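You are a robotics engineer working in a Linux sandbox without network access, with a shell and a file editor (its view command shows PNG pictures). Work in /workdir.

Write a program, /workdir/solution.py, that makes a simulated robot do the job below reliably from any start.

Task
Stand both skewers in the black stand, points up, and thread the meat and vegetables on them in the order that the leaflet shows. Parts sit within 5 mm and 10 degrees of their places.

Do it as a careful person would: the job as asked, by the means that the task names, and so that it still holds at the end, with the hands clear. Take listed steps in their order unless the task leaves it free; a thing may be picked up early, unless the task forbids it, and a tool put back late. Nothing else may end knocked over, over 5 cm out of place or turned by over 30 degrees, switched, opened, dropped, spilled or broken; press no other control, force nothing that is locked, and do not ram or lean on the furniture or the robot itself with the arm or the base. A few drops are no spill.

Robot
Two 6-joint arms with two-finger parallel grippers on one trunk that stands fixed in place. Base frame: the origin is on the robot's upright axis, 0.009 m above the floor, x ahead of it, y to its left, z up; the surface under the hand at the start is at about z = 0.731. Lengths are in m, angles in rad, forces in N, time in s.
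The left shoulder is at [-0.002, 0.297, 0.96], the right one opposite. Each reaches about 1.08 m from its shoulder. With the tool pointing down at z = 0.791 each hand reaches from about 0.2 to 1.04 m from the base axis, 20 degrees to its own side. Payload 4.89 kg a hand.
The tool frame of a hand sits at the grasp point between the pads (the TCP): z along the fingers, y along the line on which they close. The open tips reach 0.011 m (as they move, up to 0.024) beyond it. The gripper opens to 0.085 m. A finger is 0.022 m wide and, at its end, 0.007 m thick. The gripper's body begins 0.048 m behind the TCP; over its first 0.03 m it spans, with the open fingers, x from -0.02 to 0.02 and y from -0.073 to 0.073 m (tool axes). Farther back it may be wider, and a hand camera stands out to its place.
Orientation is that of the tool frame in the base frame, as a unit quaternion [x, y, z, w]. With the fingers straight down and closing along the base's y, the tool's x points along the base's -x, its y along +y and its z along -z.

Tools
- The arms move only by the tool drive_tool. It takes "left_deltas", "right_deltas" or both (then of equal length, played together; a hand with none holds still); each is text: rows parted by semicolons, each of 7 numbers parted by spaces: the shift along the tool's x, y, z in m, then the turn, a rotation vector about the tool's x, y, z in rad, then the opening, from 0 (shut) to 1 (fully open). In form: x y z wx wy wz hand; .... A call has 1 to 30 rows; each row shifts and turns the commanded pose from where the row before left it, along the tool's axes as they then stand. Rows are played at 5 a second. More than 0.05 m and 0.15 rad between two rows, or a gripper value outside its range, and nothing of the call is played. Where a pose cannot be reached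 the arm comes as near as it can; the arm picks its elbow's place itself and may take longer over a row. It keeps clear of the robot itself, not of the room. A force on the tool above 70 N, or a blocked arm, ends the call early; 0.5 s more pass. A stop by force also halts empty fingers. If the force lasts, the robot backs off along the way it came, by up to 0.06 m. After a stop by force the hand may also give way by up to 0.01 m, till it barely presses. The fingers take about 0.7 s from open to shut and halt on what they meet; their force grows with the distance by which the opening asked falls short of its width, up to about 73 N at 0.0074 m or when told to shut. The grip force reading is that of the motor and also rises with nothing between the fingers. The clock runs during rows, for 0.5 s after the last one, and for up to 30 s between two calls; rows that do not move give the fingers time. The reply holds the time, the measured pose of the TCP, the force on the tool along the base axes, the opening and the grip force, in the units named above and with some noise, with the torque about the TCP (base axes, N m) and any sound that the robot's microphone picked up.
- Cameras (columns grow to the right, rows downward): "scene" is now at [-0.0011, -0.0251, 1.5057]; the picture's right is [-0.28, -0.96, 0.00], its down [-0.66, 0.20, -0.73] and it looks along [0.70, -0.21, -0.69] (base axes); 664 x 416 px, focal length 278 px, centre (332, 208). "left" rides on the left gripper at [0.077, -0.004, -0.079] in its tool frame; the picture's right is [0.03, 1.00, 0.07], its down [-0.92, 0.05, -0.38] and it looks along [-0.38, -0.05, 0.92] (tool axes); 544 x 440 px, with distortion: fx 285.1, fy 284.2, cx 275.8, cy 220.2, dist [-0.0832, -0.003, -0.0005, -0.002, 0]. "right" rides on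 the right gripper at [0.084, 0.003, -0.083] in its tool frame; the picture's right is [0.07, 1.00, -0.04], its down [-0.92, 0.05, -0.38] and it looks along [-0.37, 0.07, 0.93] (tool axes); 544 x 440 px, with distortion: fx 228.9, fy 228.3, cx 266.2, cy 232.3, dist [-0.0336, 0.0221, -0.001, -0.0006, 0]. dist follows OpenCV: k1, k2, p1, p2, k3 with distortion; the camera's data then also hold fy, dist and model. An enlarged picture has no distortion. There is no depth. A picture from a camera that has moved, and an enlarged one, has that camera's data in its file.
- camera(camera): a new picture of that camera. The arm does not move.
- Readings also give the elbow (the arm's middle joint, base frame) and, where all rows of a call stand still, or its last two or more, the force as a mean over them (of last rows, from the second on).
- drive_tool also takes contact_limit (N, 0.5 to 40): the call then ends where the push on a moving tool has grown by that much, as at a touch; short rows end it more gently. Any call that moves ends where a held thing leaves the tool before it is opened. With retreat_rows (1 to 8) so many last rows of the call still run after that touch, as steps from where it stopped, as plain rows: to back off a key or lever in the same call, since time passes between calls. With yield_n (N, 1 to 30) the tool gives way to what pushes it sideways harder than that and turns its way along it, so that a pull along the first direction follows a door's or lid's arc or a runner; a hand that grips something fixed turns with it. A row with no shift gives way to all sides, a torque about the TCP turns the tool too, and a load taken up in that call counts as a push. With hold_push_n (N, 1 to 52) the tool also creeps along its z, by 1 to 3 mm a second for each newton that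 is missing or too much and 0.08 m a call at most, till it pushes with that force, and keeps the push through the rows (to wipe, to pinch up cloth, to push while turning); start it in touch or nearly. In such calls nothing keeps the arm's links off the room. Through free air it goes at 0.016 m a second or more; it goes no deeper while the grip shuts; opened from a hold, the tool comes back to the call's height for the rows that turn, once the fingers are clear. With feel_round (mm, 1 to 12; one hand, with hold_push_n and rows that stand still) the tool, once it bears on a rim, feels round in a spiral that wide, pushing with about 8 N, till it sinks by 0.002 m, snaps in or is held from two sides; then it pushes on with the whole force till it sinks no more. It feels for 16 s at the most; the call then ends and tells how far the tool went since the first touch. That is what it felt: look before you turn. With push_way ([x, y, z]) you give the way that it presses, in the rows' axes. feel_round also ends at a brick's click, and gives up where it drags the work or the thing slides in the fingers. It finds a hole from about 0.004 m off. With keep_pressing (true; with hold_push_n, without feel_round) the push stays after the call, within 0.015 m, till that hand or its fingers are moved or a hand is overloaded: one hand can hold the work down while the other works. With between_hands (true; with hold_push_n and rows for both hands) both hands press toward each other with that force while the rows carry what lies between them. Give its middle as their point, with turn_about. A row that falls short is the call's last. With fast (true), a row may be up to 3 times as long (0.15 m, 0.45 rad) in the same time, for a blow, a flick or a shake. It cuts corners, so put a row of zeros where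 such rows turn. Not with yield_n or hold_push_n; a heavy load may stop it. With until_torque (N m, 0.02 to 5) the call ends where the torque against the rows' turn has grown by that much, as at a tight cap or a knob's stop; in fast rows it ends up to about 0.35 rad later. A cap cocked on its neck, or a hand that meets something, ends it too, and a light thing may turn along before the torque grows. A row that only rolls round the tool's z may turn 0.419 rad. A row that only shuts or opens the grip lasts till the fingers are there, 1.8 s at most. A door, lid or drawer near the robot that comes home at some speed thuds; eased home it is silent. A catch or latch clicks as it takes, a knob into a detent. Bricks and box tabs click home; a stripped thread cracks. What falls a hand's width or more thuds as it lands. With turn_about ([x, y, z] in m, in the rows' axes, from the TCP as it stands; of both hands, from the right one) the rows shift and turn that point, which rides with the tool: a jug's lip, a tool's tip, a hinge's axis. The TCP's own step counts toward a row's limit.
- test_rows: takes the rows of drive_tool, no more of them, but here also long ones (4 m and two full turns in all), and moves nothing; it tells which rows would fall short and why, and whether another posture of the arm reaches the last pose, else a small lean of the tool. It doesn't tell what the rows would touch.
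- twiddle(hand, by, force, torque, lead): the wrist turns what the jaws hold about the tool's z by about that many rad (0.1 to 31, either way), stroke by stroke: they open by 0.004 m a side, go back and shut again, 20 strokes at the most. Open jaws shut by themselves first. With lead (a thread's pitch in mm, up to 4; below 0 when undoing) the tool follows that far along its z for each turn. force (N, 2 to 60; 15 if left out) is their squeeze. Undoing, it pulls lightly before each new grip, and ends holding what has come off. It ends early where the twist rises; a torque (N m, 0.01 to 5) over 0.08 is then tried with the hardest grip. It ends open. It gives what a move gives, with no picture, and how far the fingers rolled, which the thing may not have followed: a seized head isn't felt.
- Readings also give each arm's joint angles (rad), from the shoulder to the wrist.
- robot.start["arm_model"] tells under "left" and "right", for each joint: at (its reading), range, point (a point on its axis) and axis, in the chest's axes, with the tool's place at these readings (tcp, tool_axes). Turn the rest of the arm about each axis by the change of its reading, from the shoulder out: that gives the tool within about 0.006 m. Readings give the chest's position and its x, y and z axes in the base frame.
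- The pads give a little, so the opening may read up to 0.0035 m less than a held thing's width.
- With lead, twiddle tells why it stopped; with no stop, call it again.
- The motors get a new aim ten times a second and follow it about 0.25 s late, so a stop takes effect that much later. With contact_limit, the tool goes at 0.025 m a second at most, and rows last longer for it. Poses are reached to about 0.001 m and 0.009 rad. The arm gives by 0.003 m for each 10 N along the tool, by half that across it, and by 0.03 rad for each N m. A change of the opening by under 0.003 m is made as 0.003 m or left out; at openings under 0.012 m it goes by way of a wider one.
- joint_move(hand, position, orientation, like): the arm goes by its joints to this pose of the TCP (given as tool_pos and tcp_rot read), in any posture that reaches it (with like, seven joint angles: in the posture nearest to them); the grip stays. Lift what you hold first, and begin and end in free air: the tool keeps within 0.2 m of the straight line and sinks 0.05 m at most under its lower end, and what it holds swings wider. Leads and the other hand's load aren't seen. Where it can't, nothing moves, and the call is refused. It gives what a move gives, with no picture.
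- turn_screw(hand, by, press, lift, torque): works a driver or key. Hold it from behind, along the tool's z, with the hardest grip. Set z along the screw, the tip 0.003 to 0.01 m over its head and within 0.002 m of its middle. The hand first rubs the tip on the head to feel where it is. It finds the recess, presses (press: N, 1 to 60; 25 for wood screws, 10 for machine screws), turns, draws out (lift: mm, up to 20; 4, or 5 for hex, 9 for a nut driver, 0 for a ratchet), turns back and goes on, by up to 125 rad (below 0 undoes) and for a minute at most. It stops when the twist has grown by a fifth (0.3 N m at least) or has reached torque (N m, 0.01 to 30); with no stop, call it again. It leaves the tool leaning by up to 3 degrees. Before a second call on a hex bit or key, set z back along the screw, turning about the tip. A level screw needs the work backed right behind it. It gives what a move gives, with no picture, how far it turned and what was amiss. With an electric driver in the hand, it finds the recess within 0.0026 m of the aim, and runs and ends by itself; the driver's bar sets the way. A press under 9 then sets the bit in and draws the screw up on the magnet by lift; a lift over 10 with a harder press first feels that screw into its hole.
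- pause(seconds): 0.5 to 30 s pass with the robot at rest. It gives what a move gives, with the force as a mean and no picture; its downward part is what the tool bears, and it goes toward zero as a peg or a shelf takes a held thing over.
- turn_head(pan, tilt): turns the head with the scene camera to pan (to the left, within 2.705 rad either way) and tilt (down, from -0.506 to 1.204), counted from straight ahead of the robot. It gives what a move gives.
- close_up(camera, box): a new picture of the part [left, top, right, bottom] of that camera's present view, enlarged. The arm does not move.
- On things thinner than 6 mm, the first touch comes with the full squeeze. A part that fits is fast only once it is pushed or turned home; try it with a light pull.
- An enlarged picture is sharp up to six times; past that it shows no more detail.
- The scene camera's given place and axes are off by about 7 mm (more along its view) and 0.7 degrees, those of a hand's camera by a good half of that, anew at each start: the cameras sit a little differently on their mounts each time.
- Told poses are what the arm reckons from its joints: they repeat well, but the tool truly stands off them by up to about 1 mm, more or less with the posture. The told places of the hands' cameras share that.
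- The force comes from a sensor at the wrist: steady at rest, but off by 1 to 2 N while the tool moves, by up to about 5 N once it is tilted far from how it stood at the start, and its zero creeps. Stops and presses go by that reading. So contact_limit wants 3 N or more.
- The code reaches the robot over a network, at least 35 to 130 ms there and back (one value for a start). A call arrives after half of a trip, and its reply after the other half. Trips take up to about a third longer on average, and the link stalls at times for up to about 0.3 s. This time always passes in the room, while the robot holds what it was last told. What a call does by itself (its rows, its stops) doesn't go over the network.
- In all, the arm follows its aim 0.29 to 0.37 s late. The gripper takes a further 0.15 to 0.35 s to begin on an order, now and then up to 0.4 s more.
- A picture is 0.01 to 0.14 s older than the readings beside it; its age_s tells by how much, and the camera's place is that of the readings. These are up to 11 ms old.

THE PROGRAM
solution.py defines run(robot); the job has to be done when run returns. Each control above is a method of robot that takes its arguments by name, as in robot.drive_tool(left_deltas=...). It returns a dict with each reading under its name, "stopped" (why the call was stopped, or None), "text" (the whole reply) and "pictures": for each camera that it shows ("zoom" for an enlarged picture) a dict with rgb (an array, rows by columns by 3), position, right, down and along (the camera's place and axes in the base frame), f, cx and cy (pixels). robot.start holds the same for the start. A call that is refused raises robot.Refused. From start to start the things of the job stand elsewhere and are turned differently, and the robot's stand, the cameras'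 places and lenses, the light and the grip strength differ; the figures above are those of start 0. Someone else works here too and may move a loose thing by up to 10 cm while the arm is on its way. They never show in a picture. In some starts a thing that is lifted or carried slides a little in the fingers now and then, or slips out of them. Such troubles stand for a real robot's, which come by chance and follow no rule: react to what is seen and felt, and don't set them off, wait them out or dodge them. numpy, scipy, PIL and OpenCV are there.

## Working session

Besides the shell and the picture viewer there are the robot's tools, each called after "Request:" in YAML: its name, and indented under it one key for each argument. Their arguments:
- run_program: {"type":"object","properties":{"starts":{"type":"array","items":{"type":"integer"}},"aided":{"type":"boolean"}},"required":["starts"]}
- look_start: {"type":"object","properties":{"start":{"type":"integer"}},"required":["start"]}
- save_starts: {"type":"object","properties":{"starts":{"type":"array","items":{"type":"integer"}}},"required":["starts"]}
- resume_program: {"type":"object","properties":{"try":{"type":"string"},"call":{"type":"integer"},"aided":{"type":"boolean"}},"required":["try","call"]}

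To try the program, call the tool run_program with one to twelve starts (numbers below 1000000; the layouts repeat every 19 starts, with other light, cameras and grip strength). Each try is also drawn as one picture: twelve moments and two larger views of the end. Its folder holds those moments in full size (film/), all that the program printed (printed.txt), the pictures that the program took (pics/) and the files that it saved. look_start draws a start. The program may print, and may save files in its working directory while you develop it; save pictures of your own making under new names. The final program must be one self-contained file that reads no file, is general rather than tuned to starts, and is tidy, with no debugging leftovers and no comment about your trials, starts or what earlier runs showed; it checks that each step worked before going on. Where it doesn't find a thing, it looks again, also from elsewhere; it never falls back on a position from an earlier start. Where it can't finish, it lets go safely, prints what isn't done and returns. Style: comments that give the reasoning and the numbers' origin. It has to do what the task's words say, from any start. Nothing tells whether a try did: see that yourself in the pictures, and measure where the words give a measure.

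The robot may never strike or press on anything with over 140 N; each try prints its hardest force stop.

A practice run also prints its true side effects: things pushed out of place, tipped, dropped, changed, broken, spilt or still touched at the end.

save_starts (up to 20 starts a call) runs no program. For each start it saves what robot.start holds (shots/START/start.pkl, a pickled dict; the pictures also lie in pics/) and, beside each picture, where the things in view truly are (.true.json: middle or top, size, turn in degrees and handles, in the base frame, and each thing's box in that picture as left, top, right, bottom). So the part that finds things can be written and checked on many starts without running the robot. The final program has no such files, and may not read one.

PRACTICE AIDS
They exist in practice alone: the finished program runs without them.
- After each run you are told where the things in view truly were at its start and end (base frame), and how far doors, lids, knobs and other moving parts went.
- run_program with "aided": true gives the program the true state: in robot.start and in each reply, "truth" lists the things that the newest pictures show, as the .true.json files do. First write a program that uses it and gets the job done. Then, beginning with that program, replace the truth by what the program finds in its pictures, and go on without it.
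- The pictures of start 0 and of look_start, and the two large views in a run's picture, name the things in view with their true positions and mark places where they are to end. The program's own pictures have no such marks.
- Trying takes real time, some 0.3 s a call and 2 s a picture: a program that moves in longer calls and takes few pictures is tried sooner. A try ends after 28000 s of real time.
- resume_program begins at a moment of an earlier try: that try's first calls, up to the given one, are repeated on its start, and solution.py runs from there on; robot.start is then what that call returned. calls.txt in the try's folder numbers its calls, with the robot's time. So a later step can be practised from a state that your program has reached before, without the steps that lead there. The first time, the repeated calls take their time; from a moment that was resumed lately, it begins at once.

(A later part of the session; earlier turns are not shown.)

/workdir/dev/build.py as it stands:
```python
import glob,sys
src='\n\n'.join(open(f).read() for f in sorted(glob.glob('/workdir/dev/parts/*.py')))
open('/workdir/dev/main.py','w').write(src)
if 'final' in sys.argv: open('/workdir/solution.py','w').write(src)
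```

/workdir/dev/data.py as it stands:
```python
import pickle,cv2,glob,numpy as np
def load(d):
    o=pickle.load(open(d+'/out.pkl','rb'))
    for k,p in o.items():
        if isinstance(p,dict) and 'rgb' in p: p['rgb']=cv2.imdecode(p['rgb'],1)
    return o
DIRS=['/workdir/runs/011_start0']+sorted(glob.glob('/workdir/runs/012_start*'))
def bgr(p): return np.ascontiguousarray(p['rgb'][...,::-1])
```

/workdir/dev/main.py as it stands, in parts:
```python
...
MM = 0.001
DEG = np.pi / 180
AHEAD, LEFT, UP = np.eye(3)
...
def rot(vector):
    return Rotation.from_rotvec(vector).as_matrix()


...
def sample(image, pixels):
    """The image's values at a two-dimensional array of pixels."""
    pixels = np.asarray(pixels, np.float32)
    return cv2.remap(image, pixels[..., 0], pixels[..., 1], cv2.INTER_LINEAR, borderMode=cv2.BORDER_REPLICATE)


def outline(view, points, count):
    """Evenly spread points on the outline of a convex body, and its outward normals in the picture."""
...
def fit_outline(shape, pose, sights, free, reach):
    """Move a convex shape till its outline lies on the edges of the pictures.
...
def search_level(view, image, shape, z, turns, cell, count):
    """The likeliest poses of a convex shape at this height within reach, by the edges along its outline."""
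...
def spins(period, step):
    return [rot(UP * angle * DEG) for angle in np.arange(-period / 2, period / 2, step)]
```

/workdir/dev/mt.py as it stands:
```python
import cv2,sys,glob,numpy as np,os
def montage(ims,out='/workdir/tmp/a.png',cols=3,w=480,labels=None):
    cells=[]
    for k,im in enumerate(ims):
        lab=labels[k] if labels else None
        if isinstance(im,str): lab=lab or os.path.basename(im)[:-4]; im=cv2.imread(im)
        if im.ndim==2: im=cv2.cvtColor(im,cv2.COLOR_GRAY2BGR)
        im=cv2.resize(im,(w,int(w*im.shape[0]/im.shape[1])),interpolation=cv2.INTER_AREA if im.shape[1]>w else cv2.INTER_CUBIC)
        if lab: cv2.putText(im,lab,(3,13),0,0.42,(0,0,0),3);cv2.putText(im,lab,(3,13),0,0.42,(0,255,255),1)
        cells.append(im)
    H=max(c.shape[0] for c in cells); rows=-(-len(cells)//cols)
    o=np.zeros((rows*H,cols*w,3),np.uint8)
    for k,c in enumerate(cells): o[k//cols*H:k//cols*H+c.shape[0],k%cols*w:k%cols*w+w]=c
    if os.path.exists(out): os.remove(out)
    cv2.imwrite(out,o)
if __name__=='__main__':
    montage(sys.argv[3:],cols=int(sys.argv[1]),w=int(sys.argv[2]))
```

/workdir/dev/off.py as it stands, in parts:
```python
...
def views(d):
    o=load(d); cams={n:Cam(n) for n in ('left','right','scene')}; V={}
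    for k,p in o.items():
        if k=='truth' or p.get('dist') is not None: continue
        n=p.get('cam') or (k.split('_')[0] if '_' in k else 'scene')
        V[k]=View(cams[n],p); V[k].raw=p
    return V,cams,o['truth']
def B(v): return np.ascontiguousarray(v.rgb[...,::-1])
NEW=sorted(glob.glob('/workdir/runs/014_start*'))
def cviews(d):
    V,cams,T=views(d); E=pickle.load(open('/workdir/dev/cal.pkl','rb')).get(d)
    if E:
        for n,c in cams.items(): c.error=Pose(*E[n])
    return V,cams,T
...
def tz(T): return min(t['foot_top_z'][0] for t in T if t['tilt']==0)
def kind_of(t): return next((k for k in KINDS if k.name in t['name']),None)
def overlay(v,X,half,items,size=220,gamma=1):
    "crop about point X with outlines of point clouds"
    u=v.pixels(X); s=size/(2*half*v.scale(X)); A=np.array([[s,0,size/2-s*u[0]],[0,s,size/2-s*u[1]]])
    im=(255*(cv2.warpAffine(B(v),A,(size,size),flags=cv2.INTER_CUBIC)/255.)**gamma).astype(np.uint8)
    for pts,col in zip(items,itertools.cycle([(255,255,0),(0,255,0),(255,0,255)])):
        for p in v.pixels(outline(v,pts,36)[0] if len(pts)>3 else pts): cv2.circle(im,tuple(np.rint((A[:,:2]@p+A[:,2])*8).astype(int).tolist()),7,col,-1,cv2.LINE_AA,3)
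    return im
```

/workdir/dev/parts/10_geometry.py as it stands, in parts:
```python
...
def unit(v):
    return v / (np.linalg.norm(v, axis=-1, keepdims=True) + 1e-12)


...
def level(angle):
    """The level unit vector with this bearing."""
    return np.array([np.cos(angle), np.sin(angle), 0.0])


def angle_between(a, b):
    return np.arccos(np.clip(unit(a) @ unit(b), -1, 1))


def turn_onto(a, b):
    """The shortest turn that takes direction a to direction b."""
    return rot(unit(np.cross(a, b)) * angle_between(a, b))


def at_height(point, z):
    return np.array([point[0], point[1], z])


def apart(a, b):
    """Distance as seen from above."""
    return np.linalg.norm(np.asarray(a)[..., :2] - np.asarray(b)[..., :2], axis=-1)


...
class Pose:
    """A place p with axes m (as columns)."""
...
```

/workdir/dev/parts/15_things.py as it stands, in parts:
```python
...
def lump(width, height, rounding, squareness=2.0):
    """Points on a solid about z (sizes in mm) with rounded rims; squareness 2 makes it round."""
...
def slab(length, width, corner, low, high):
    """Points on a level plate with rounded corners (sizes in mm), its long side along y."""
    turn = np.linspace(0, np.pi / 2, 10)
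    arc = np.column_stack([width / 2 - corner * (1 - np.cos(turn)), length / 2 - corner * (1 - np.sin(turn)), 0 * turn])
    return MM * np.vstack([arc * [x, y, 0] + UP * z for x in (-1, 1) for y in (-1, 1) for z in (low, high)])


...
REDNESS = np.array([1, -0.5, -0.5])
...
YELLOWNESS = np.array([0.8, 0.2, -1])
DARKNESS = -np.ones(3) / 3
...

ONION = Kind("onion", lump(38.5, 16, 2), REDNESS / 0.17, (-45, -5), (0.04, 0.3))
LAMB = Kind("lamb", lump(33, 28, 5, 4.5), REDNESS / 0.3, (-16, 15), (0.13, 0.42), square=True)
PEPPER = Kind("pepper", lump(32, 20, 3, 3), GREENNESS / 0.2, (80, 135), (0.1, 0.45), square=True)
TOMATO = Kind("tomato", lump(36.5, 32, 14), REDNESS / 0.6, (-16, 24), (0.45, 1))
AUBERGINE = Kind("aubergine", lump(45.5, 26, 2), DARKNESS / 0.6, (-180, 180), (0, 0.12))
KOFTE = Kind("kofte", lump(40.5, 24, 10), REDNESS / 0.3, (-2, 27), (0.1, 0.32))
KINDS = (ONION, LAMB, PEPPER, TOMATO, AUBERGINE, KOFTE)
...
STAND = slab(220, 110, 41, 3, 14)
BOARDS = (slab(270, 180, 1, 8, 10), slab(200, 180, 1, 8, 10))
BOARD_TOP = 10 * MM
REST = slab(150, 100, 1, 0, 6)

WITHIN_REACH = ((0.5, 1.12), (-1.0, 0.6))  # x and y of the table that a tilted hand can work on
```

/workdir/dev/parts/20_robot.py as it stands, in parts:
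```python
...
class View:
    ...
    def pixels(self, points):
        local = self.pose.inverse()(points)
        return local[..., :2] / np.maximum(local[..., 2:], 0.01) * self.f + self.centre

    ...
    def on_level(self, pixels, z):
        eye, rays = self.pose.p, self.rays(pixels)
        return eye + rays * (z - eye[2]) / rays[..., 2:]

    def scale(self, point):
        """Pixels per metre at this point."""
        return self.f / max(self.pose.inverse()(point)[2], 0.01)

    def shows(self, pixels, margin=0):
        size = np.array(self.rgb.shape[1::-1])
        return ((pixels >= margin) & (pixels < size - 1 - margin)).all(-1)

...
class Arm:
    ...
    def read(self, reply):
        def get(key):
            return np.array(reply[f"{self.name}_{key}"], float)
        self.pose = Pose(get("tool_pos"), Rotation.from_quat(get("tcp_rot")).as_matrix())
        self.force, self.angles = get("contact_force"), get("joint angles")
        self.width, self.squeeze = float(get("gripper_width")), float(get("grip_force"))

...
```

View /workdir/tmp/a.png

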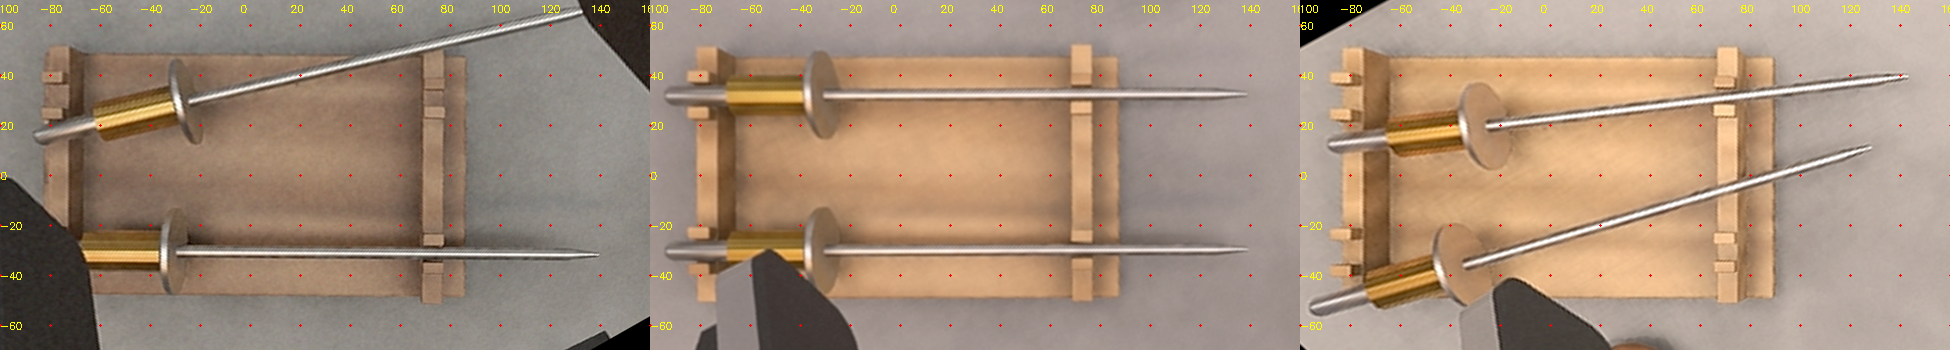

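```bash
cd /workdir/dev; python - <<'E'
s=open('parts/15_things.py').read()
for a,b in (("lump(38.5, 16, 2)","lump(37.8, 16, 2)"),("lump(33, 28, 5, 4.5)","lump(32.4, 28, 5, 4.1)"),("lump(32, 20, 3, 3)","lump(31.3, 20, 2.7, 2.6)"),("lump(36.5, 32, 14)","lump(39.8, 32, 14.5)"),("lump(45.5, 26, 2)","lump(45.3, 26, 1.7)"),("lump(40.5, 24, 10)","lump(41.5, 24, 9)"),("slab(150, 100, 1, 0, 6)","slab(175, 100, 1, 0, 6)")): s=s.replace(a,b)
s=s.replace('''
WITHIN_REACH''','''
# A skewer's z runs toward its point, from the shoulder on which it seats. Parts: from, to, radius.
TANG, HANDLE, GUARD, SHAFT = MM * np.array([[-26, 0, 4], [0, 32, 7.5], [32, 35, 16.5], [35, 198, 2.25]])
SKEWER_ON_REST = 27 * MM
SOCKETS = MM * np.array([[0, 55, 36], [0, -55, 36]])  # their mouths in the stand's frame, left and right

WITHIN_REACH''')
open('parts/15_things.py','w').write(s)
E
cat > parts/50_find.py <<'E'
# ---------------------------------------------------------------- finding the things

SLIDE, SLIDE_AND_SPIN = (1, 1, 0, 0, 0, 0), (1, 1, 0, 0, 0, 1)


def hue_and_saturation(rgb):
    chroma = rgb @ REDNESS + 1j * (rgb @ [0, 0.866, -0.866])
    return np.angle(chroma, deg=True), np.abs(chroma) / (rgb.sum(-1) + 0.05)


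def find_plate(views, shape, tint, z):
    """The pose of a flat thing on the table, its x away from the robot, and how well it fits."""
    best = (None, 0.0)
    for view in views:
        sight = view.sight(tint)
        for guess in search_level(*sight, shape, z, spins(180, 4), 5 * MM, 3):
            best = max(best, fit_outline(shape, guess, [sight], SLIDE_AND_SPIN, 10 * MM), key=lambda fit: fit[1])
    return best


@dataclass(eq=False)
class Piece:
    kind: Kind
    pose: Pose
    score: float


def skin_match(view, kind, pose):
    """1 if the colour just inside this outline is the kind's, falling to 0 outside its ranges."""
    rim = outline(view, pose(kind.shape), 48)[0] - pose.p
    colours = sample(view.colours, view.pixels(pose.p + 0.87 * rim[None]))[0]
    skin = np.median(colours[np.argsort(colours @ kind.tint)[24:]], 0)  # the other half may be a cut face
    outside = [(value - np.clip(value, *limits)) / width
               for value, limits, width in zip(hue_and_saturation(skin), (kind.hue, kind.saturation), (8, 0.05))]
    return float(np.exp(-np.sum(np.square(outside))))


def find_pieces(view, ground):
    """Everything in this view that might be food; ground gives the height of the surface at a place."""
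    found = []
    for kind in KINDS:
        sight, free = view.sight(kind.tint), SLIDE_AND_SPIN if kind.square else SLIDE
        z = ground(None) + BOARD_TOP / 2 + kind.height / 2
        for guess in search_level(*sight, kind.shape, z, spins(90, 30 if kind.square else 90), 2.5 * MM, 14):
            guess.p = view.on_level(view.pixels(guess.p), ground(guess.p) + kind.height / 2)
            if skin_match(view, kind, guess) > 0.2:
                pose, fit = fit_outline(kind.shape, guess, [sight], free, 4 * MM)
                found.append(Piece(kind, pose, fit * skin_match(view, kind, pose)))
    return found


def find_bore(view, kind, pose):
    """The way from a piece's middle to the mouth of its bore, and how clearly that shows (0 to 1)."""
    cell, line = 0.25 * MM, unit(view.pose.p - pose.p)
    plane = turn_onto(UP, line)[:, :2]
    steps = np.arange(-80, 81) * cell
    grid = np.stack(np.meshgrid(steps, steps), -1)
    mouth = kind.height / 2 - 1.5 * MM  # it shows where the rounded lip ends
    patch = sample(view.colours, view.pixels(pose.p + grid @ plane.T))
    radius = np.linalg.norm(grid, axis=-1)
    face = np.median(patch[radius < 11 * MM], 0)
    # The bore is darker than the face, or has another colour where one sees through it.
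    odd = np.clip(np.max(face - patch, -1) / (0.4 * face.max()) + 2 * np.linalg.norm(unit(patch) - unit(face), axis=-1), 0, 1)
    near = radius[52:-52, 52:-52]
    disc, ring = near < 3.9 * MM, (near > 4.5 * MM) & (near < 7 * MM)
    response = cv2.filter2D(odd.astype(np.float32), -1, (disc / disc.sum() - ring / ring.sum()).astype(np.float32))
    response[radius > 0.95 * mouth] = 0
    peak = response > 0.9 * response.max()
    if not peak.any():
        return pose.axis, 0.0
    aside = plane @ grid[peak].mean(0) * (1 - mouth / np.linalg.norm(view.pose.p - pose.p))
    return unit(aside + line * np.sqrt(mouth ** 2 - aside @ aside)), float(response.max())


def find_skewers(view, z):
    """Rough poses of skewers that lie at this height: a brass patch from which a thin line runs."""
    hue, saturation = hue_and_saturation(view.colours)
    brass = (hue > 24) & (hue < 65) & (saturation > 0.33) & (view.colours[..., 0] > 0.6)
    brass = cv2.morphologyEx(brass.astype(np.uint8), cv2.MORPH_CLOSE, np.ones((5, 5)))
    _, _, stats, middles = cv2.connectedComponentsWithStats(cv2.morphologyEx(brass, cv2.MORPH_OPEN, np.ones((5, 5))))
    ways = np.array([level(angle * DEG) for angle in range(360)])
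    along, across = np.arange(25, 165, 4) * MM, np.arange(-9, 10) * MM
    offsets = (ways[:, None, None] * along[:, None] + np.cross(UP, ways)[:, None, None] * across[:, None, None])
    found = []
    for area, middle in zip(stats[1:, cv2.CC_STAT_AREA], middles[1:]):
        handle = view.on_level(middle, z)
        if not 100 < area / (view.scale(handle) * MM) ** 2 < 1000:  # it measures 32 by 15 mm
            continue
        blue = sample(np.ascontiguousarray(view.colours[..., 2]), view.pixels(handle + offsets.reshape(360, -1, 3)))
        blue = blue.reshape(offsets.shape[:3])
        ridge = np.minimum(blue[:, 4:-4] - blue[:, :-8], blue[:, 4:-4] - blue[:, 8:])
        ridge = np.clip(ridge / 0.25, 0, 1).mean(-1) + 0.01 * ridge.mean(-1)
        way, line = np.unravel_index(ridge.argmax(), ridge.shape)
        if ridge.max() > 0.4:
            shoulder = handle + np.cross(UP, ways[way]) * across[line + 4] - ways[way] * HANDLE[1] / 2
            found.append((float(ridge.max()), Pose(shoulder, turn_onto(UP, ways[way]))))
    return found
E
python build.py; cat > sv1.py <<'E'
from off import *
from data import DIRS
for d in DIRS+NEW:
    V,cams,T=cviews(d); z=tz(T); tiles=[V['tile%d'%i] for i in range(3)]; t0=time.time()
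    tr=lambda n:[t for t in T if n in t['name']]
    P,q=find_plate(tiles[1:2],STAND,DARKNESS/0.6,z); off=(P.p-tr('stand')[0]['centre'])*[1,1,0]
    cams['scene'].error.p-=off@tiles[0].told.m
    s='%s st %.2f'%(d[-7:],q)
    for n,S,tint in (('rest',REST,YELLOWNESS/0.4),('vegetable',BOARDS[0],-DARKNESS/0.4),('meat',BOARDS[1],-DARKNESS/0.4)):
        P,q=find_plate(tiles,S,tint,z); s+=' %s %.2f/%d'%(n[:3],q,apart(P.p,tr(n)[0]['centre'])*1000 if tr(n) else -1)
    for q,P in find_skewers(tiles[1],z+SKEWER_ON_REST): s+=' sk %.2f/%d'%(q,min(apart(P(UP*0.086),t['centre']) for t in tr('steel'))*1000)
    C=sorted([p for v in tiles for p in find_pieces(v,lambda p:z+0.003*(p is not None)) if p.pose.p[0]<1.045],key=lambda p:-p.score); A=[]
    for p in C:
        if all(apart(p.pose.p,a.pose.p)>0.025 for a in A): A.append(p)
    good=[];marg=[]
    for t in T:
        K=kind_of(t)
        if not K: continue
        m=[a for a in A if apart(a.pose.p,t['centre'])<0.02]
        if not m or m[0].kind is not K: s+=' MISS %s %s'%(K.name,[(a.kind.name,round(a.score,2)) for a in m])
        else:
            good.append(m[0].score); marg.append(m[0].score-max([c.score for c in C if c.kind is not K and apart(c.pose.p,t['centre'])<0.02]+[0]))
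        if m: A.remove(m[0])
    print(s,'min %.2f marg %.2f'%(min(good),min(marg)),[(a.kind.name[:3],round(a.score,2),*a.pose.p[:2].round(2).tolist()) for a in A[:2]],'%.1fs'%(time.time()-t0))
E
python sv1.py
```

```text
_start0 st 0.47 res 0.51/8 veg 0.49/519 mea 0.58/5 sk 1.00/5 sk 0.89/4 MISS tomato [('lamb', 0.58)] MISS tomato [('lamb', 0.57)] min 0.60 marg 0.28 [('aub', 0.32, 1.02, 0.11), ('aub', 0.26, 0.83, -0.26)] 1.1s
_start1 st 0.86 res 0.79/1 veg 0.86/3 mea 0.95/3 sk 1.00/1 sk 1.01/1 min 0.60 marg 0.23 [('aub', 0.35, 1.03, 0.24), ('aub', 0.31, 0.72, 0.05)] 1.0s
start11 st 0.68 res 0.58/4 veg 0.51/279 mea 0.51/872 sk 0.67/2 MISS tomato [('lamb', 0.64)] min 0.60 marg 0.16 [('kof', 0.33, 0.66, 0.01), ('kof', 0.32, 0.68, 0.04)] 1.0s
start16 st 0.67 res 0.60/2 veg 0.74/4 mea 0.87/5 sk 0.82/1 min 0.60 marg 0.14 [('aub', 0.25, 0.9, 0.02), ('aub', 0.22, 0.91, -0.01)] 0.9s
start18 st 0.47 res 0.48/11 veg 0.45/8 mea 0.48/260 sk 0.76/7 sk 1.01/9 MISS aubergine [] MISS kofte [('lamb', 0.77)] MISS tomato [('lamb', 0.62), ('tomato', 0.18)] min 0.24 marg 0.02 [('aub', 0.28, 0.86, -0.34), ('kof', 0.27, 0.8, 0.12)] 1.0s
_start3 st 0.91 res 0.59/3 veg 0.52/3 mea 0.71/3 MISS tomato [('lamb', 0.72)] min 0.46 marg 0.13 [('aub', 0.27, 0.8, 0.45), ('aub', 0.26, 0.81, -0.32)] 0.9s
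_start4 st 0.86 res 0.63/1 veg 0.59/529 mea 0.81/2 min 0.55 marg 0.12 [('aub', 0.32, 1.04, -0.68), ('aub', 0.26, 0.85, -0.36)] 1.0s
_start5 st 0.65 res 0.76/2 veg 0.93/2 mea 0.96/2 sk 1.00/1 min 0.63 marg 0.05 [('aub', 0.36, 1.04, 0.18), ('aub', 0.33, 1.02, 0.32)] 0.9s
_start8 st 0.75 res 0.54/5 veg 0.52/193 mea 0.53/3 sk 0.87/2 sk 1.01/3 min 0.35 marg 0.07 [('aub', 0.25, 0.87, -0.01), ('aub', 0.24, 1.01, 0.26)] 0.9s
start10 st 0.93 res 0.68/1 veg 0.54/0 mea 0.58/0 sk 0.90/1 min 0.41 marg 0.10 [('aub', 0.25, 0.94, -0.53), ('aub', 0.23, 1.02, 0.07)] 0.9s
start12 st 0.94 res 0.67/2 veg 0.56/274 mea 0.54/611 MISS tomato [('lamb', 0.72)] min 0.58 marg 0.22 [('kof', 0.39, 0.65, -0.05), ('kof', 0.32, 0.69, -0.03)] 0.9s
start13 st 0.96 res 0.80/2 veg 0.58/1 mea 0.58/0 sk 0.98/1 min 0.65 marg 0.22 [('kof', 0.28, 1.01, -0.99), ('kof', 0.27, 0.67, -0.0)] 0.9s
start14 st 0.91 res 0.64/1 veg 0.55/0 mea 0.65/0 sk 0.84/1 min 0.64 marg 0.32 [('aub', 0.27, 0.55, -0.78), ('kof', 0.25, 0.72, 0.06)] 0.9s
start15 st 0.94 res 0.70/2 veg 0.54/2 mea 0.68/0 sk 0.97/1 sk 0.88/1 MISS tomato [('lamb', 0.7)] min 0.25 marg 0.22 [('aub', 0.21, 0.99, -0.5), ('aub', 0.17, 0.94, 0.44)] 1.0s
start17 st 0.94 res 0.79/1 veg 0.53/842 mea 0.65/0 min 0.44 marg 0.13 [('kof', 0.31, 0.73, -0.05), ('kof', 0.28, 0.68, -0.05)] 1.0s
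start28 st 0.89 res 0.60/2 veg 0.66/0 mea 0.61/-1 sk 0.91/1 sk 1.00/1 min 0.30 marg 0.11 [('aub', 0.27, 0.81, -0.33), ('aub', 0.25, 0.63, -0.85)] 0.9s
_start6 st 0.93 res 0.65/1 veg 0.57/1 mea 0.65/1 sk 0.71/1 sk 1.01/2 min 0.64 marg 0.20 [('aub', 0.26, 0.55, -0.77), ('kof', 0.23, 0.67, -0.08)] 0.9s
_start7 st 0.94 res 0.68/1 veg 0.62/0 mea 0.62/1 sk 0.93/1 sk 1.01/4 MISS aubergine [] min 0.79 marg 0.26 [('aub', 0.28, 0.96, -0.07), ('aub', 0.25, 0.91, -0.04)] 0.9s
```

```bash
cd /workdir/dev; cat > sv2.py <<'E'
from off import *
from data import DIRS
import collections
C=collections.defaultdict(list); ims=[]; ims2=[]
for d in DIRS+NEW:
    V,cams,T=cviews(d); z=tz(T)
    for k,v in V.items():
        for t in (T if k.startswith('tile') else [v.raw['thing']] if 'thing' in v.raw else []):
            K=kind_of(t)
            if not K or not v.shows(v.pixels(np.array(t['centre'])),30): continue
            pose,q=fit_outline(K.shape,Pose(np.array(t['centre']),rot(UP*t['yaw']*DEG)),[v.sight(K.tint)],SLIDE,12*MM)
            if q<0.4: continue
            rim = outline(v, pose(K.shape), 48)[0] - pose.p
            c = sample(v.colours, v.pixels(pose.p + 0.87 * rim[None]))[0]; s=np.median(c[np.argsort(c @ K.tint)[24:]], 0)
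            C[K.name,k[:4]=='tile'].append([*hue_and_saturation(s),s.mean()])
    v=V['tile1']; X=np.mean([t['centre'] for t in T if 'steel' in t['name']],0)+0.06*LEFT
    h,s=hue_and_saturation(v.colours); u=v.pixels(X).astype(int); sl=np.s_[u[1]-60:u[1]+60,u[0]-60:u[0]+60]
    ims+=[B(v)[sl],np.dstack([np.clip((h[sl]-15)*6,0,255),np.clip(s[sl]*500,0,255),(s[sl]>0.33)*255]).astype(np.uint8)]
for k,v in sorted(C.items()): print(k,len(v),*np.percentile(v,[0,5,50,95,100],axis=0).T)
montage(ims,cols=12,w=160)
E
python sv2.py
```

```text
('aubergine', False) 53 [-84.56 -74.17  46.51  56.23  61.38] [0.01 0.01 0.08 0.1  0.13] [0.35 0.37 0.82 1.35 1.41]
('aubergine', True) 43 [-65.15 -59.3  -29.95   8.01  16.89] [0.02 0.02 0.03 0.06 0.06] [0.14 0.16 0.24 0.33 0.36]
('kofte', False) 54 [ 4.39  5.13 15.57 21.33 23.26] [0.15 0.16 0.2  0.24 0.25] [0.45 0.51 0.74 0.9  0.93]
('kofte', True) 51 [ 4.55  4.87 15.56 21.79 22.69] [0.14 0.15 0.19 0.22 0.23] [0.66 0.69 0.8  0.94 0.96]
('lamb', False) 54 [-9.9  -9.03  1.93 12.36 12.86] [0.21 0.21 0.26 0.3  0.32] [0.45 0.5  0.73 0.87 0.9 ]
('lamb', True) 44 [-9.95 -8.74  0.55 12.22 13.24] [0.2  0.21 0.24 0.29 0.3 ] [0.64 0.68 0.75 0.88 0.91]
('onion', False) 19 [-43.   -42.59 -22.96 -11.64   1.41] [0.03 0.03 0.12 0.17 0.18] [0.28 0.47 0.73 1.36 1.48]
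('onion', True) 21 [-31.6  -30.37 -17.68  -6.34  -5.37] [0.14 0.14 0.16 0.19 0.19] [0.27 0.27 0.33 0.45 0.56]
('pepper', False) 25 [75.54 76.93 84.01 89.46 89.67] [0.13 0.15 0.17 0.21 0.21] [0.53 0.56 0.85 1.   1.13]
('pepper', True) 22 [ 73.48  74.26  80.15  83.86 100.45] [0.13 0.13 0.16 0.19 0.23] [0.62 0.79 0.97 1.14 1.15]
('tomato', False) 54 [-6.95 -5.44  9.75 18.5  19.15] [0.41 0.43 0.51 0.61 0.68] [0.35 0.44 0.56 0.68 0.81]
('tomato', True) 46 [-5.8  -5.08  9.8  18.4  19.4 ] [0.37 0.42 0.49 0.58 0.63] [0.53 0.55 0.61 0.78 0.84]
```

View /workdir/tmp/a.png

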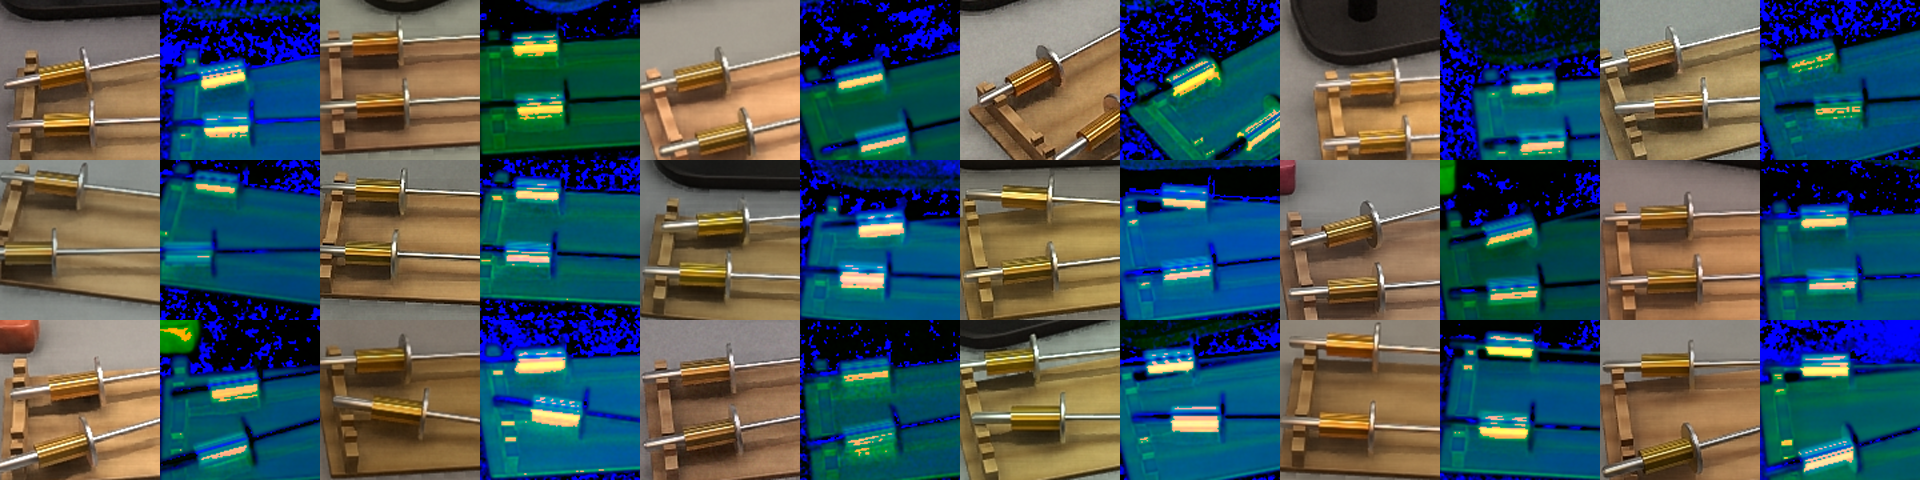

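```bash
cd /workdir/dev; python - <<'E'
s=open('parts/15_things.py').read()
for a,b in (("(-45, -5), (0.04, 0.3)","(-46, -3), (0.03, 0.22)"),("(-16, 15), (0.13, 0.42)","(-14, 15), (0.17, 0.33)"),("(80, 135), (0.1, 0.45)","(68, 120), (0.1, 0.35)"),("(0.45, 1)","(0.37, 1)"),("(0, 0.12)","(0, 0.13)"),("(-2, 27), (0.1, 0.32)","(1, 26), (0.12, 0.27)")): assert a in s; s=s.replace(a,b)
open('parts/15_things.py','w').write(s)
s=open('parts/50_find.py').read()
s=s[:s.index("def find_skewers")]+'''def slide_to_handle(view, skewer, reach):
    """Slide a skewer along itself to where steel, brass and steel follow each other; and that contrast."""
    toward = view.pose.p - skewer.p
    surface = HANDLE[2] * unit(toward - (toward @ skewer.axis) * skewer.axis)
    slides, run = np.arange(-reach, reach, 0.25 * MM), np.arange(-16, 52) * MM + MM / 2
    line = skewer.p + surface + (slides[:, None] + run)[..., None] * skewer.axis
    colours = sample(view.colours, view.pixels(line))
    brass = np.clip(colours @ YELLOWNESS / (colours.sum(-1) + 0.1) / 0.2, 0, 1)
    handle = brass[:, (run > 0) & (run < 16 * MM)].mean(1)  # the guard may hide its upper half
    tang, shaft = brass[:, run < 0].mean(1), brass[:, run > GUARD[1]].mean(1)
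    best = np.argmax(handle - tang - 0.3 * shaft)
    return skewer + slides[best] * skewer.axis, float(handle[best] - max(tang[best], shaft[best]))


def find_skewers(view, z):
    """Scores and rough poses of skewers that lie at this height: a bright line from a brass patch."""
    hue, saturation = hue_and_saturation(view.colours)
    scale = view.scale(view.on_level(np.array(view.rgb.shape[1::-1]) / 2, z))
    brass = np.float32(np.minimum(saturation, 0.36) * ((hue > 24) & (hue < 65) & (view.colours[..., 0] > 0.4)))
    brass = cv2.GaussianBlur(brass, (0, 0), min(4 * MM * scale, 20))
    seeds = np.argwhere((brass == cv2.dilate(brass, np.ones((15, 15)))) & (brass > 0.15))
    ways = np.array([level(angle * DEG) for angle in range(360)])
    along, across = np.arange(28, 165, 4) * MM, np.arange(-12, 13) * MM
    offsets = ways[:, None, None] * along[:, None] + np.cross(UP, ways)[:, None, None] * across[:, None, None]
    blue = np.ascontiguousarray(view.colours[..., 2])  # steel outshines the wood most in blue
    found = []
    for seed in sorted(seeds, key=lambda seed: -brass[tuple(seed)])[:12]:
        handle = view.on_level(seed[::-1], z)
        fan = sample(blue, view.pixels(handle + offsets.reshape(360, -1, 3))).reshape(offsets.shape[:3])
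        ridge = np.minimum(fan[:, 4:-4] - fan[:, :-8], fan[:, 4:-4] - fan[:, 8:])
        ridge = np.clip(ridge / 0.25, 0, 1).mean(-1) + 0.05 * ridge.mean(-1)
        way, line = np.unravel_index(ridge.argmax(), ridge.shape)
        shoulder = handle + np.cross(UP, ways[way]) * across[line + 4] - ways[way] * HANDLE[1] / 2
        skewer, contrast = slide_to_handle(view, Pose(shoulder, turn_onto(UP, ways[way])), 20 * MM)
        if ridge.max() > 0.4 and contrast > 0.3:
            found.append((float(ridge.max()) * contrast, skewer))
    return found
'''
open('parts/50_find.py','w').write(s)
s=open('sv1.py').read()
s=s.replace("for d in DIRS+NEW:","ims=[]\nimport main; main.WITHIN_REACH=((0.5,1.05),(-1,0.6))\nfor d in DIRS+NEW:").replace(" if tr(n) else -1)"," if tr(n) else -1)\n        if n!='rest' and d in NEW[:4] and tr(n): t=tr(n)[0]; P=Pose(at_height(t['centre'],z),rot(UP*(t['yaw']+90)*DEG)); ims.append(overlay(tiles[0 if n=='meat' else 2],P.p,0.17,[P(S)],480))")
s+="montage(ims,cols=4,w=480)\n"
open('sv1.py','w').write(s)
E
python build.py; python sv1.py | cut -c1-210
```

```text
_start0 st 0.47 res 0.51/8 veg 0.52/217 mea 0.58/5 sk 0.90/5 sk 0.72/5 sk 0.29/28 min 0.62 marg 0.28 [('aub', 0.26, 0.86, -0.1), ('aub', 0.25, 1.02, 0.09)] 1.1s
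_start1 st 0.86 res 0.79/1 veg 0.86/3 mea 0.95/3 sk 0.81/1 sk 0.82/0 min 0.62 marg 0.27 [('kof', 0.33, 0.72, 0.05), ('aub', 0.31, 1.02, 0.38)] 1.0s
start11 st 0.68 res 0.58/4 veg 0.51/279 mea 0.51/872 sk 0.77/2 sk 0.67/2 min 0.60 marg 0.28 [('kof', 0.33, 0.66, 0.01), ('kof', 0.32, 0.68, 0.04)] 1.0s
start16 st 0.67 res 0.60/2 veg 0.74/5 mea 0.87/4 sk 0.73/4 sk 0.57/4 sk 0.81/54 min 0.60 marg 0.22 [('aub', 0.26, 0.9, 0.02), ('aub', 0.23, 0.86, 0.01)] 1.0s
start18 st 0.47 res 0.48/11 veg 0.45/8 mea 0.48/260 sk 0.81/8 sk 0.81/7 sk 0.87/9 MISS aubergine [] MISS kofte [('lamb', 0.77)] min 0.24 marg 0.05 [('aub', 0.29, 0.89, -0.33), ('aub', 0.28, 0.86, -0.34)] 1.0s
_start3 st 0.91 res 0.59/3 veg 0.52/3 mea 0.71/3 sk 0.49/2 sk 0.90/1 min 0.46 marg 0.19 [('aub', 0.29, 0.82, -0.32), ('aub', 0.27, 0.62, -0.84)] 1.1s
_start4 st 0.86 res 0.63/1 veg 0.59/529 mea 0.81/2 sk 0.81/0 sk 0.87/1 min 0.55 marg 0.19 [('aub', 0.32, 1.04, -0.68), ('aub', 0.28, 0.81, -1.01)] 1.0s
_start5 st 0.65 res 0.76/2 veg 0.93/2 mea 0.96/2 sk 0.74/2 sk 0.84/3 sk 0.21/22 min 0.63 marg 0.04 [('aub', 0.33, 1.02, 0.32), ('aub', 0.27, 0.91, -0.01)] 1.0s
_start8 st 0.75 res 0.54/5 veg 0.52/193 mea 0.53/3 sk 0.85/3 sk 0.88/2 sk 0.79/2 min 0.35 marg 0.07 [('aub', 0.26, 0.82, 0.01), ('aub', 0.25, 0.87, -0.01)] 0.9s
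start10 st 0.93 res 0.68/1 veg 0.54/0 mea 0.58/0 sk 1.00/0 sk 0.67/1 min 0.41 marg 0.27 [('aub', 0.25, 0.94, -0.53), ('aub', 0.21, 0.96, 0.19)] 1.0s
start12 st 0.94 res 0.67/2 veg 0.56/274 mea 0.54/611 sk 0.71/2 sk 0.95/0 sk 0.66/2 min 0.58 marg 0.21 [('kof', 0.39, 0.65, -0.05), ('kof', 0.31, 0.69, -0.03)] 0.9s
start13 st 0.96 res 0.80/2 veg 0.58/1 mea 0.58/0 sk 0.93/1 sk 0.96/1 min 0.29 marg 0.29 [('aub', 0.27, 0.68, -0.02), ('aub', 0.26, 0.73, 0.0)] 1.0s
start14 st 0.91 res 0.64/1 veg 0.55/0 mea 0.65/0 sk 0.98/0 sk 1.00/0 min 0.33 marg 0.33 [('aub', 0.27, 0.55, -0.78), ('aub', 0.23, 0.92, -0.03)] 1.0s
start15 st 0.94 res 0.70/2 veg 0.54/2 mea 0.68/0 sk 0.43/1 sk 0.77/1 min 0.25 marg 0.22 [('aub', 0.23, 1.0, -0.48), ('aub', 0.18, 0.98, -0.56)] 0.9s
start17 st 0.94 res 0.79/1 veg 0.53/842 mea 0.65/0 sk 0.89/1 sk 0.97/1 min 0.44 marg 0.16 [('aub', 0.33, 1.02, -0.48), ('kof', 0.28, 0.73, -0.05)] 1.0s
start28 st 0.89 res 0.60/2 veg 0.66/0 mea 0.61/-1 sk 0.95/0 sk 0.95/0 min 0.30 marg 0.11 [('aub', 0.27, 0.81, -0.33), ('aub', 0.25, 0.63, -0.85)] 0.9s
_start6 st 0.93 res 0.65/1 veg 0.57/1 mea 0.65/1 sk 0.76/1 sk 0.86/2 sk 0.84/1 sk 0.24/24 min 0.64 marg 0.20 [('aub', 0.27, 0.88, -0.04), ('aub', 0.26, 0.55, -0.77)] 0.9s
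_start7 st 0.94 res 0.68/1 veg 0.62/0 mea 0.62/1 sk 0.67/2 sk 0.83/2 MISS aubergine [] min 0.79 marg 0.26 [('aub', 0.29, 0.96, -0.07), ('aub', 0.25, 0.91, -0.04)] 1.0s
```

View /workdir/tmp/a.png

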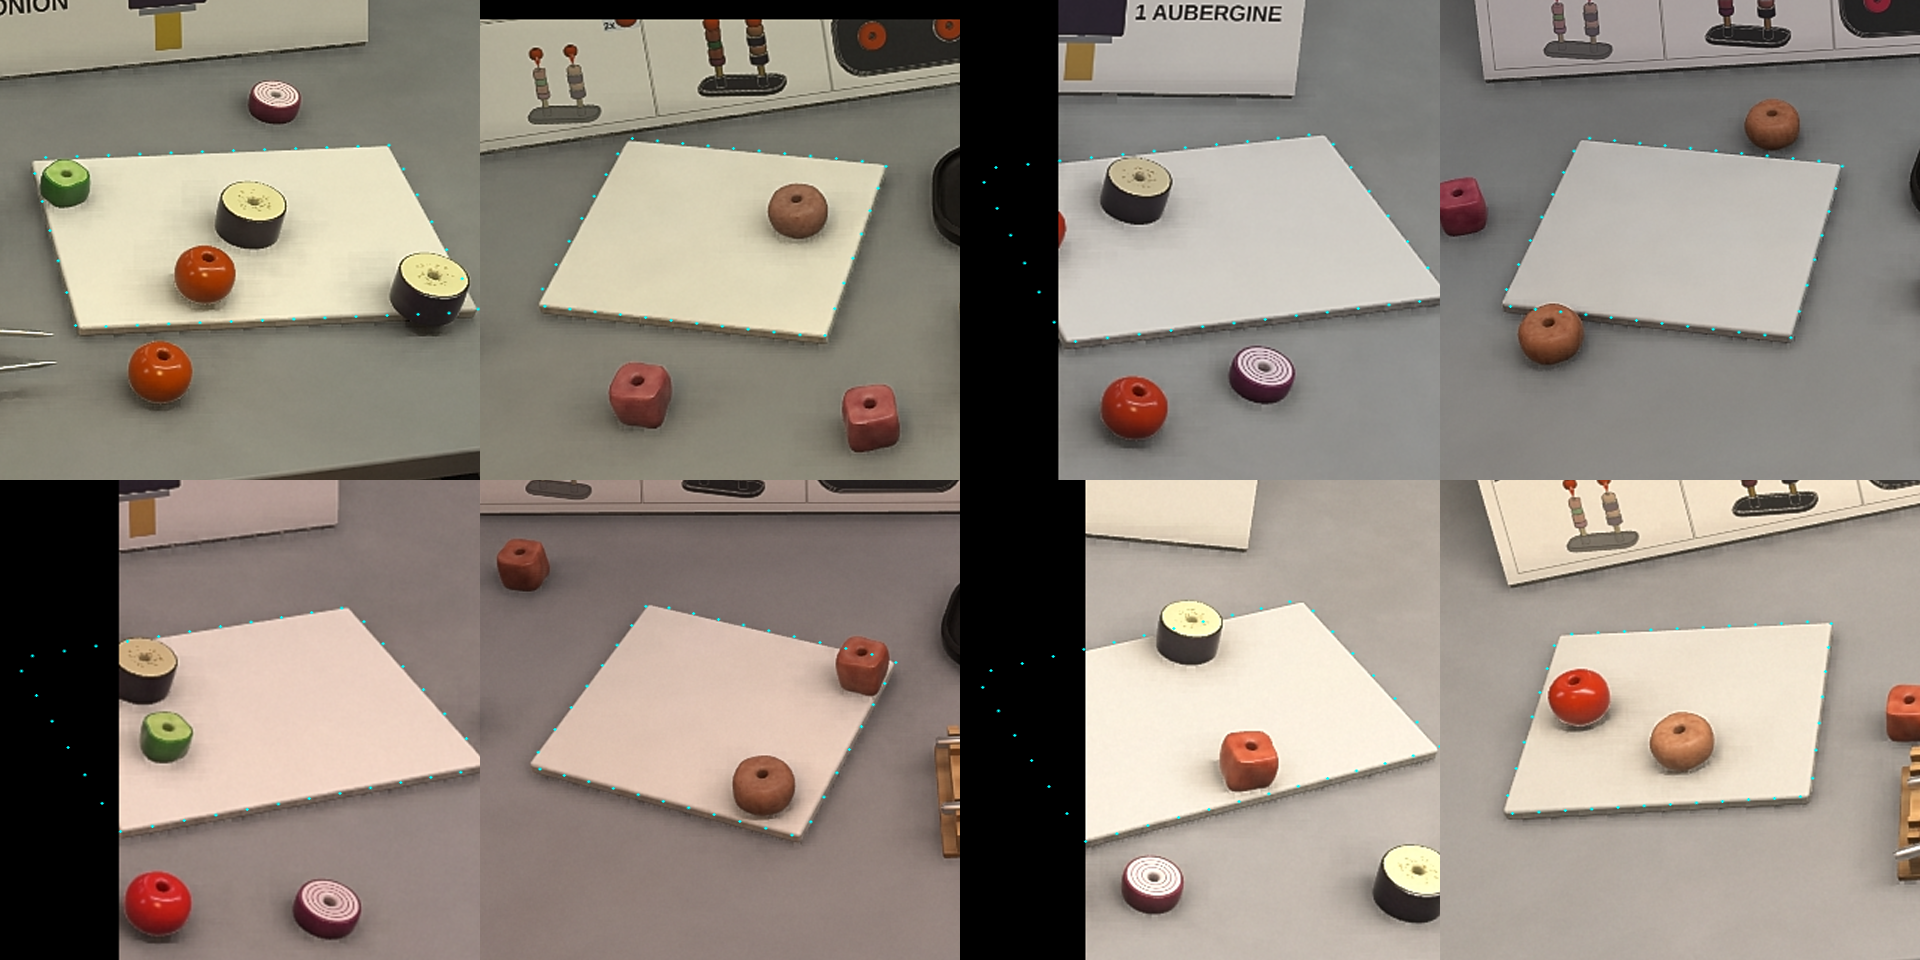

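```bash
cd /workdir/dev; cat > sv3.py <<'E'
from off import *
ims=[];labs=[]
for d in NEW:
    V,cams,T=cviews(d); z=tz(T); tiles=[V['tile%d'%i] for i in range(3)]
    C=[(p,v) for v in tiles for p in find_pieces(v,lambda p:z+0.003*(p is not None))]
    for t in T:
        K=kind_of(t)
        if not K: continue
        m=sorted([(p,v) for p,v in C if p.kind is K and apart(p.pose.p,t['centre'])<0.02],key=lambda a:-a[0].score)
        if not m or m[0][0].score<0.6:
            X=np.array(t['centre']); v=m[0][1] if m else [v for v in tiles if v.shows(v.pixels(X))][0]
            P,q=fit_outline(K.shape,Pose(X),[v.sight(K.tint)],SLIDE,2*MM)
            ims.append(overlay(v,X,0.04,[m[0][0].pose(K.shape)] if m else [],200)); labs.append('%s %.2f (%.2f %.2f)'%(d[-2:],m[0][0].score if m else 0,q,skin_match(v,K,P)))
montage(ims,cols=9,w=200,labels=labs)
E
python sv3.py
```

```text
(no output)
```

View /workdir/tmp/a.png

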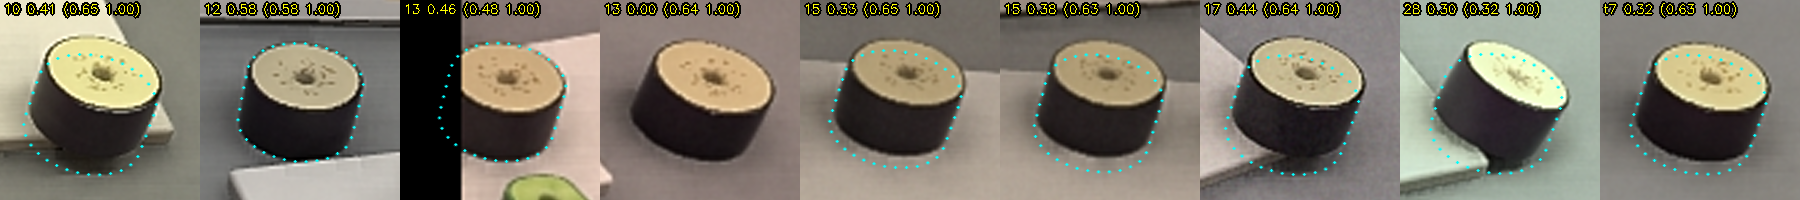

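```bash
cd /workdir/dev; sed -i 's|lump(45.3, 26, 1.7), DARKNESS / 0.6,|lump(45.3, 26, 1.7), DARKNESS / 0.7 + YELLOWNESS / 0.3,|; s|slab(270, 180, 1, 8, 10), slab(200, 180, 1, 8, 10)|slab(268.5, 178.5, 1, 9, 10), slab(198.5, 178.5, 1, 9, 10)|' parts/15_things.py; python build.py; python sv1.py | sed 's/ st .* sk [0-9./]*//' | cut -c1-150
cat >> parts/50_find.py <<'E'


def measure_piece(views, kind, near):
    """A piece's whole pose from close views: its place from the outlines, its axis from the bore."""
    sights = [view.sight(kind.tint) for view in views]

    def best_fit(place, turns, free, reach):
        return max((fit_outline(kind.shape, Pose(place, turn), sights, free, reach) for turn in turns),
                   key=lambda fit: fit[1])

    faces = spins(90, 30 if kind.square else 90)
    pose, fit = upright = best_fit(near, faces, (1, 1, 1, 0, 0, kind.square), 8 * MM)
    for _ in range(2):
        bores = [way * clear for way, clear in (find_bore(view, kind, pose) for view in views) if clear > 0.4]
        if not bores:  # no bore from above: it lies on its side
            lying = [spin @ rot(LEFT * np.pi / 2) for spin in spins(180, 22.5)]
            pose, fit = best_fit(pose.p, lying, (1, 1, 1, 0, 0, 1), 6 * MM)
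            break
        lean = turn_onto(UP, np.sum(bores, 0))
        pose, fit = best_fit(pose.p, [lean @ face for face in faces], (1, 1, 1, 0, 0, kind.square), 3 * MM)
    return Piece(kind, pose, fit * skin_match(views[0], kind, pose)), upright
E
python build.py; cat > pc3.py <<'E'
from off import *
from data import DIRS
import collections
R=collections.defaultdict(list)
for d in NEW+DIRS:
    V,cams,T=cviews(d); z=tz(T)
    for k,v in V.items():
        if '_pc' in k and k.endswith('_0') or '_look' in k and v.raw['thing']['tilt']>2:
            t=v.raw['thing']; K=kind_of(t); vs=[v,V[k[:-1]+'1']] if '_pc' in k else [v]; X=np.array(t['centre'])
            p,up=measure_piece(vs,K,X+[.002,-.002,.003]); bs=[find_bore(w,K,p.pose) for w in vs]
            o=max([measure_piece(vs,k2,X)[0].score for k2 in (LAMB,KOFTE,TOMATO,ONION) if k2 is not K])
            row=[*(p.pose.p-X)*1000,angle_between(p.pose.axis,UP)/DEG,p.score,up[1],o,*[b[1] for b in bs],*[angle_between(b[0],UP)/DEG for b in bs]]
            if t['tilt']>2: print(d[-7:],K.name,t['tilt'],round((X[2]-z-K.height/2)*1000),np.array(row))
            else: R[K.name].append(row)
for k,r in R.items(): print(k,np.min(r,0),'\n     ',np.max(r,0))
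E
python pc3.py
```

```text
_start0 min 0.62 marg 0.31 [('aub', 0.29, 0.72, -0.24), ('aub', 0.27, 0.86, -0.1)] 1.0s
_start1 min 0.66 marg 0.27 [('aub', 0.34, 0.98, -0.42), ('kof', 0.33, 0.72, 0.05)] 0.9s
start11 min 0.67 marg 0.28 [('kof', 0.33, 0.66, 0.01), ('kof', 0.32, 0.68, 0.04)] 1.0s
start16 min 0.66 marg 0.22 [('aub', 0.33, 0.96, -0.55), ('aub', 0.21, 0.86, 0.01)] 1.0s
start18 MISS kofte [('lamb', 0.77)] min 0.69 marg 0.05 [('aub', 0.27, 0.89, -0.33), ('kof', 0.27, 0.8, 0.12)] 1.0s
_start3 min 0.80 marg 0.19 [('aub', 0.38, 0.93, -0.55), ('aub', 0.28, 0.82, -0.32)] 1.0s
_start4 min 0.65 marg 0.19 [('aub', 0.23, 0.85, -0.36), ('aub', 0.2, 0.61, -0.3)] 1.0s
_start5 min 0.64 marg 0.04 [('aub', 0.38, 1.04, 0.18), ('aub', 0.33, 1.02, 0.32)] 1.0s
_start8 min 0.78 marg 0.07 [('aub', 0.25, 0.82, 0.01), ('aub', 0.22, 1.01, 0.26)] 0.9s
start10 min 0.69 marg 0.27 [('aub', 0.23, 0.94, -0.54), ('aub', 0.21, 0.58, -0.81)] 1.0s
start12 min 0.76 marg 0.21 [('kof', 0.39, 0.65, -0.05), ('kof', 0.31, 0.69, -0.03)] 0.9s
start13 min 0.78 marg 0.33 [('aub', 0.26, 0.9, -0.59), ('aub', 0.26, 0.86, 0.0)] 1.0s
start14 min 0.74 marg 0.41 [('aub', 0.27, 0.55, -0.78), ('aub', 0.21, 0.92, -0.03)] 1.0s
start15 min 0.72 marg 0.22 [('aub', 0.4, 0.94, -0.59), ('aub', 0.23, 0.99, -0.5)] 1.0s
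start17 min 0.72 marg 0.16 [('kof', 0.28, 0.73, -0.05), ('kof', 0.28, 0.68, -0.05)] 1.0s
start28 min 0.47 marg 0.11 [('aub', 0.27, 0.81, -0.33), ('aub', 0.26, 1.02, -0.5)] 1.0s
_start6 min 0.86 marg 0.20 [('aub', 0.26, 0.55, -0.77), ('aub', 0.23, 0.88, -0.04)] 1.0s
_start7 min 0.83 marg 0.26 [('aub', 0.32, 0.95, -0.63), ('aub', 0.28, 1.02, 0.21)] 1.0s
start28 aubergine 18 6 [-0.84 -0.47  2.05 15.29  0.6   0.48  0.    0.68  0.79 16.35 19.45]
_start0 kofte 31 6 [ 2.19 -1.18 -4.97 31.06  0.85  0.89  0.35  0.86 31.07]
start11 pepper 88 6 [ 10.36   1.85 -13.81  90.     0.79   0.4    0.     0.04  66.75]
start11 kofte 20 4 [-8.38  3.35 12.75 20.18  0.88  0.9   0.41  0.85 20.25]
start11 kofte 23 5 [-8.53  1.52 12.18 21.47  0.87  0.85  0.4   0.75 21.47]
start16 kofte 23 5 [-4.61  1.93 -3.08 26.21  0.84  0.88  0.47  0.79 26.22]
_start5 lamb 22 4 [ 3.06  0.73 10.61 19.26  0.88  0.76  0.22  0.74 19.37]
onion [-0.11 -1.1  -7.11  0.23  0.45  0.47  0.    0.77  0.8   0.82  1.06] 
      [ 6.53  1.64  0.44 31.54  0.97  0.97  0.18  0.87  0.93 14.74 50.46]
pepper [-0.23 -0.67 -0.25  0.51  0.64  0.64  0.    0.9   0.76  0.17  0.14] 
      [1.4  1.91 0.59 3.99 0.8  0.8  0.   0.91 0.9  4.59 5.2 ]
tomato [-0.91 -0.57 -0.68  0.26  0.78  0.78  0.    0.76  0.49  0.68  0.54] 
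      [1.05 1.54 0.9  1.49 0.97 0.97 0.   0.85 0.8  1.87 4.33]
aubergine [-0.75 -0.6  -1.1   1.04  0.76  0.76  0.    0.72  0.77  0.96  1.46] 
      [1.42 1.68 0.36 3.33 0.89 0.9  0.   0.81 0.83 4.91 5.02]
lamb [-1.51 -1.56 -0.67  0.61  0.72  0.72  0.14  0.81  0.64  0.47  0.53] 
      [1.23 1.24 1.78 2.17 0.86 0.86 0.37 0.87 0.82 3.18 2.9 ]
kofte [-1.4  -0.95 -0.77  0.61  0.78  0.78  0.17  0.8   0.72  0.49  0.35] 
      [1.64 1.21 1.4  2.11 0.87 0.88 0.45 0.88 0.86 3.56 2.54]
```

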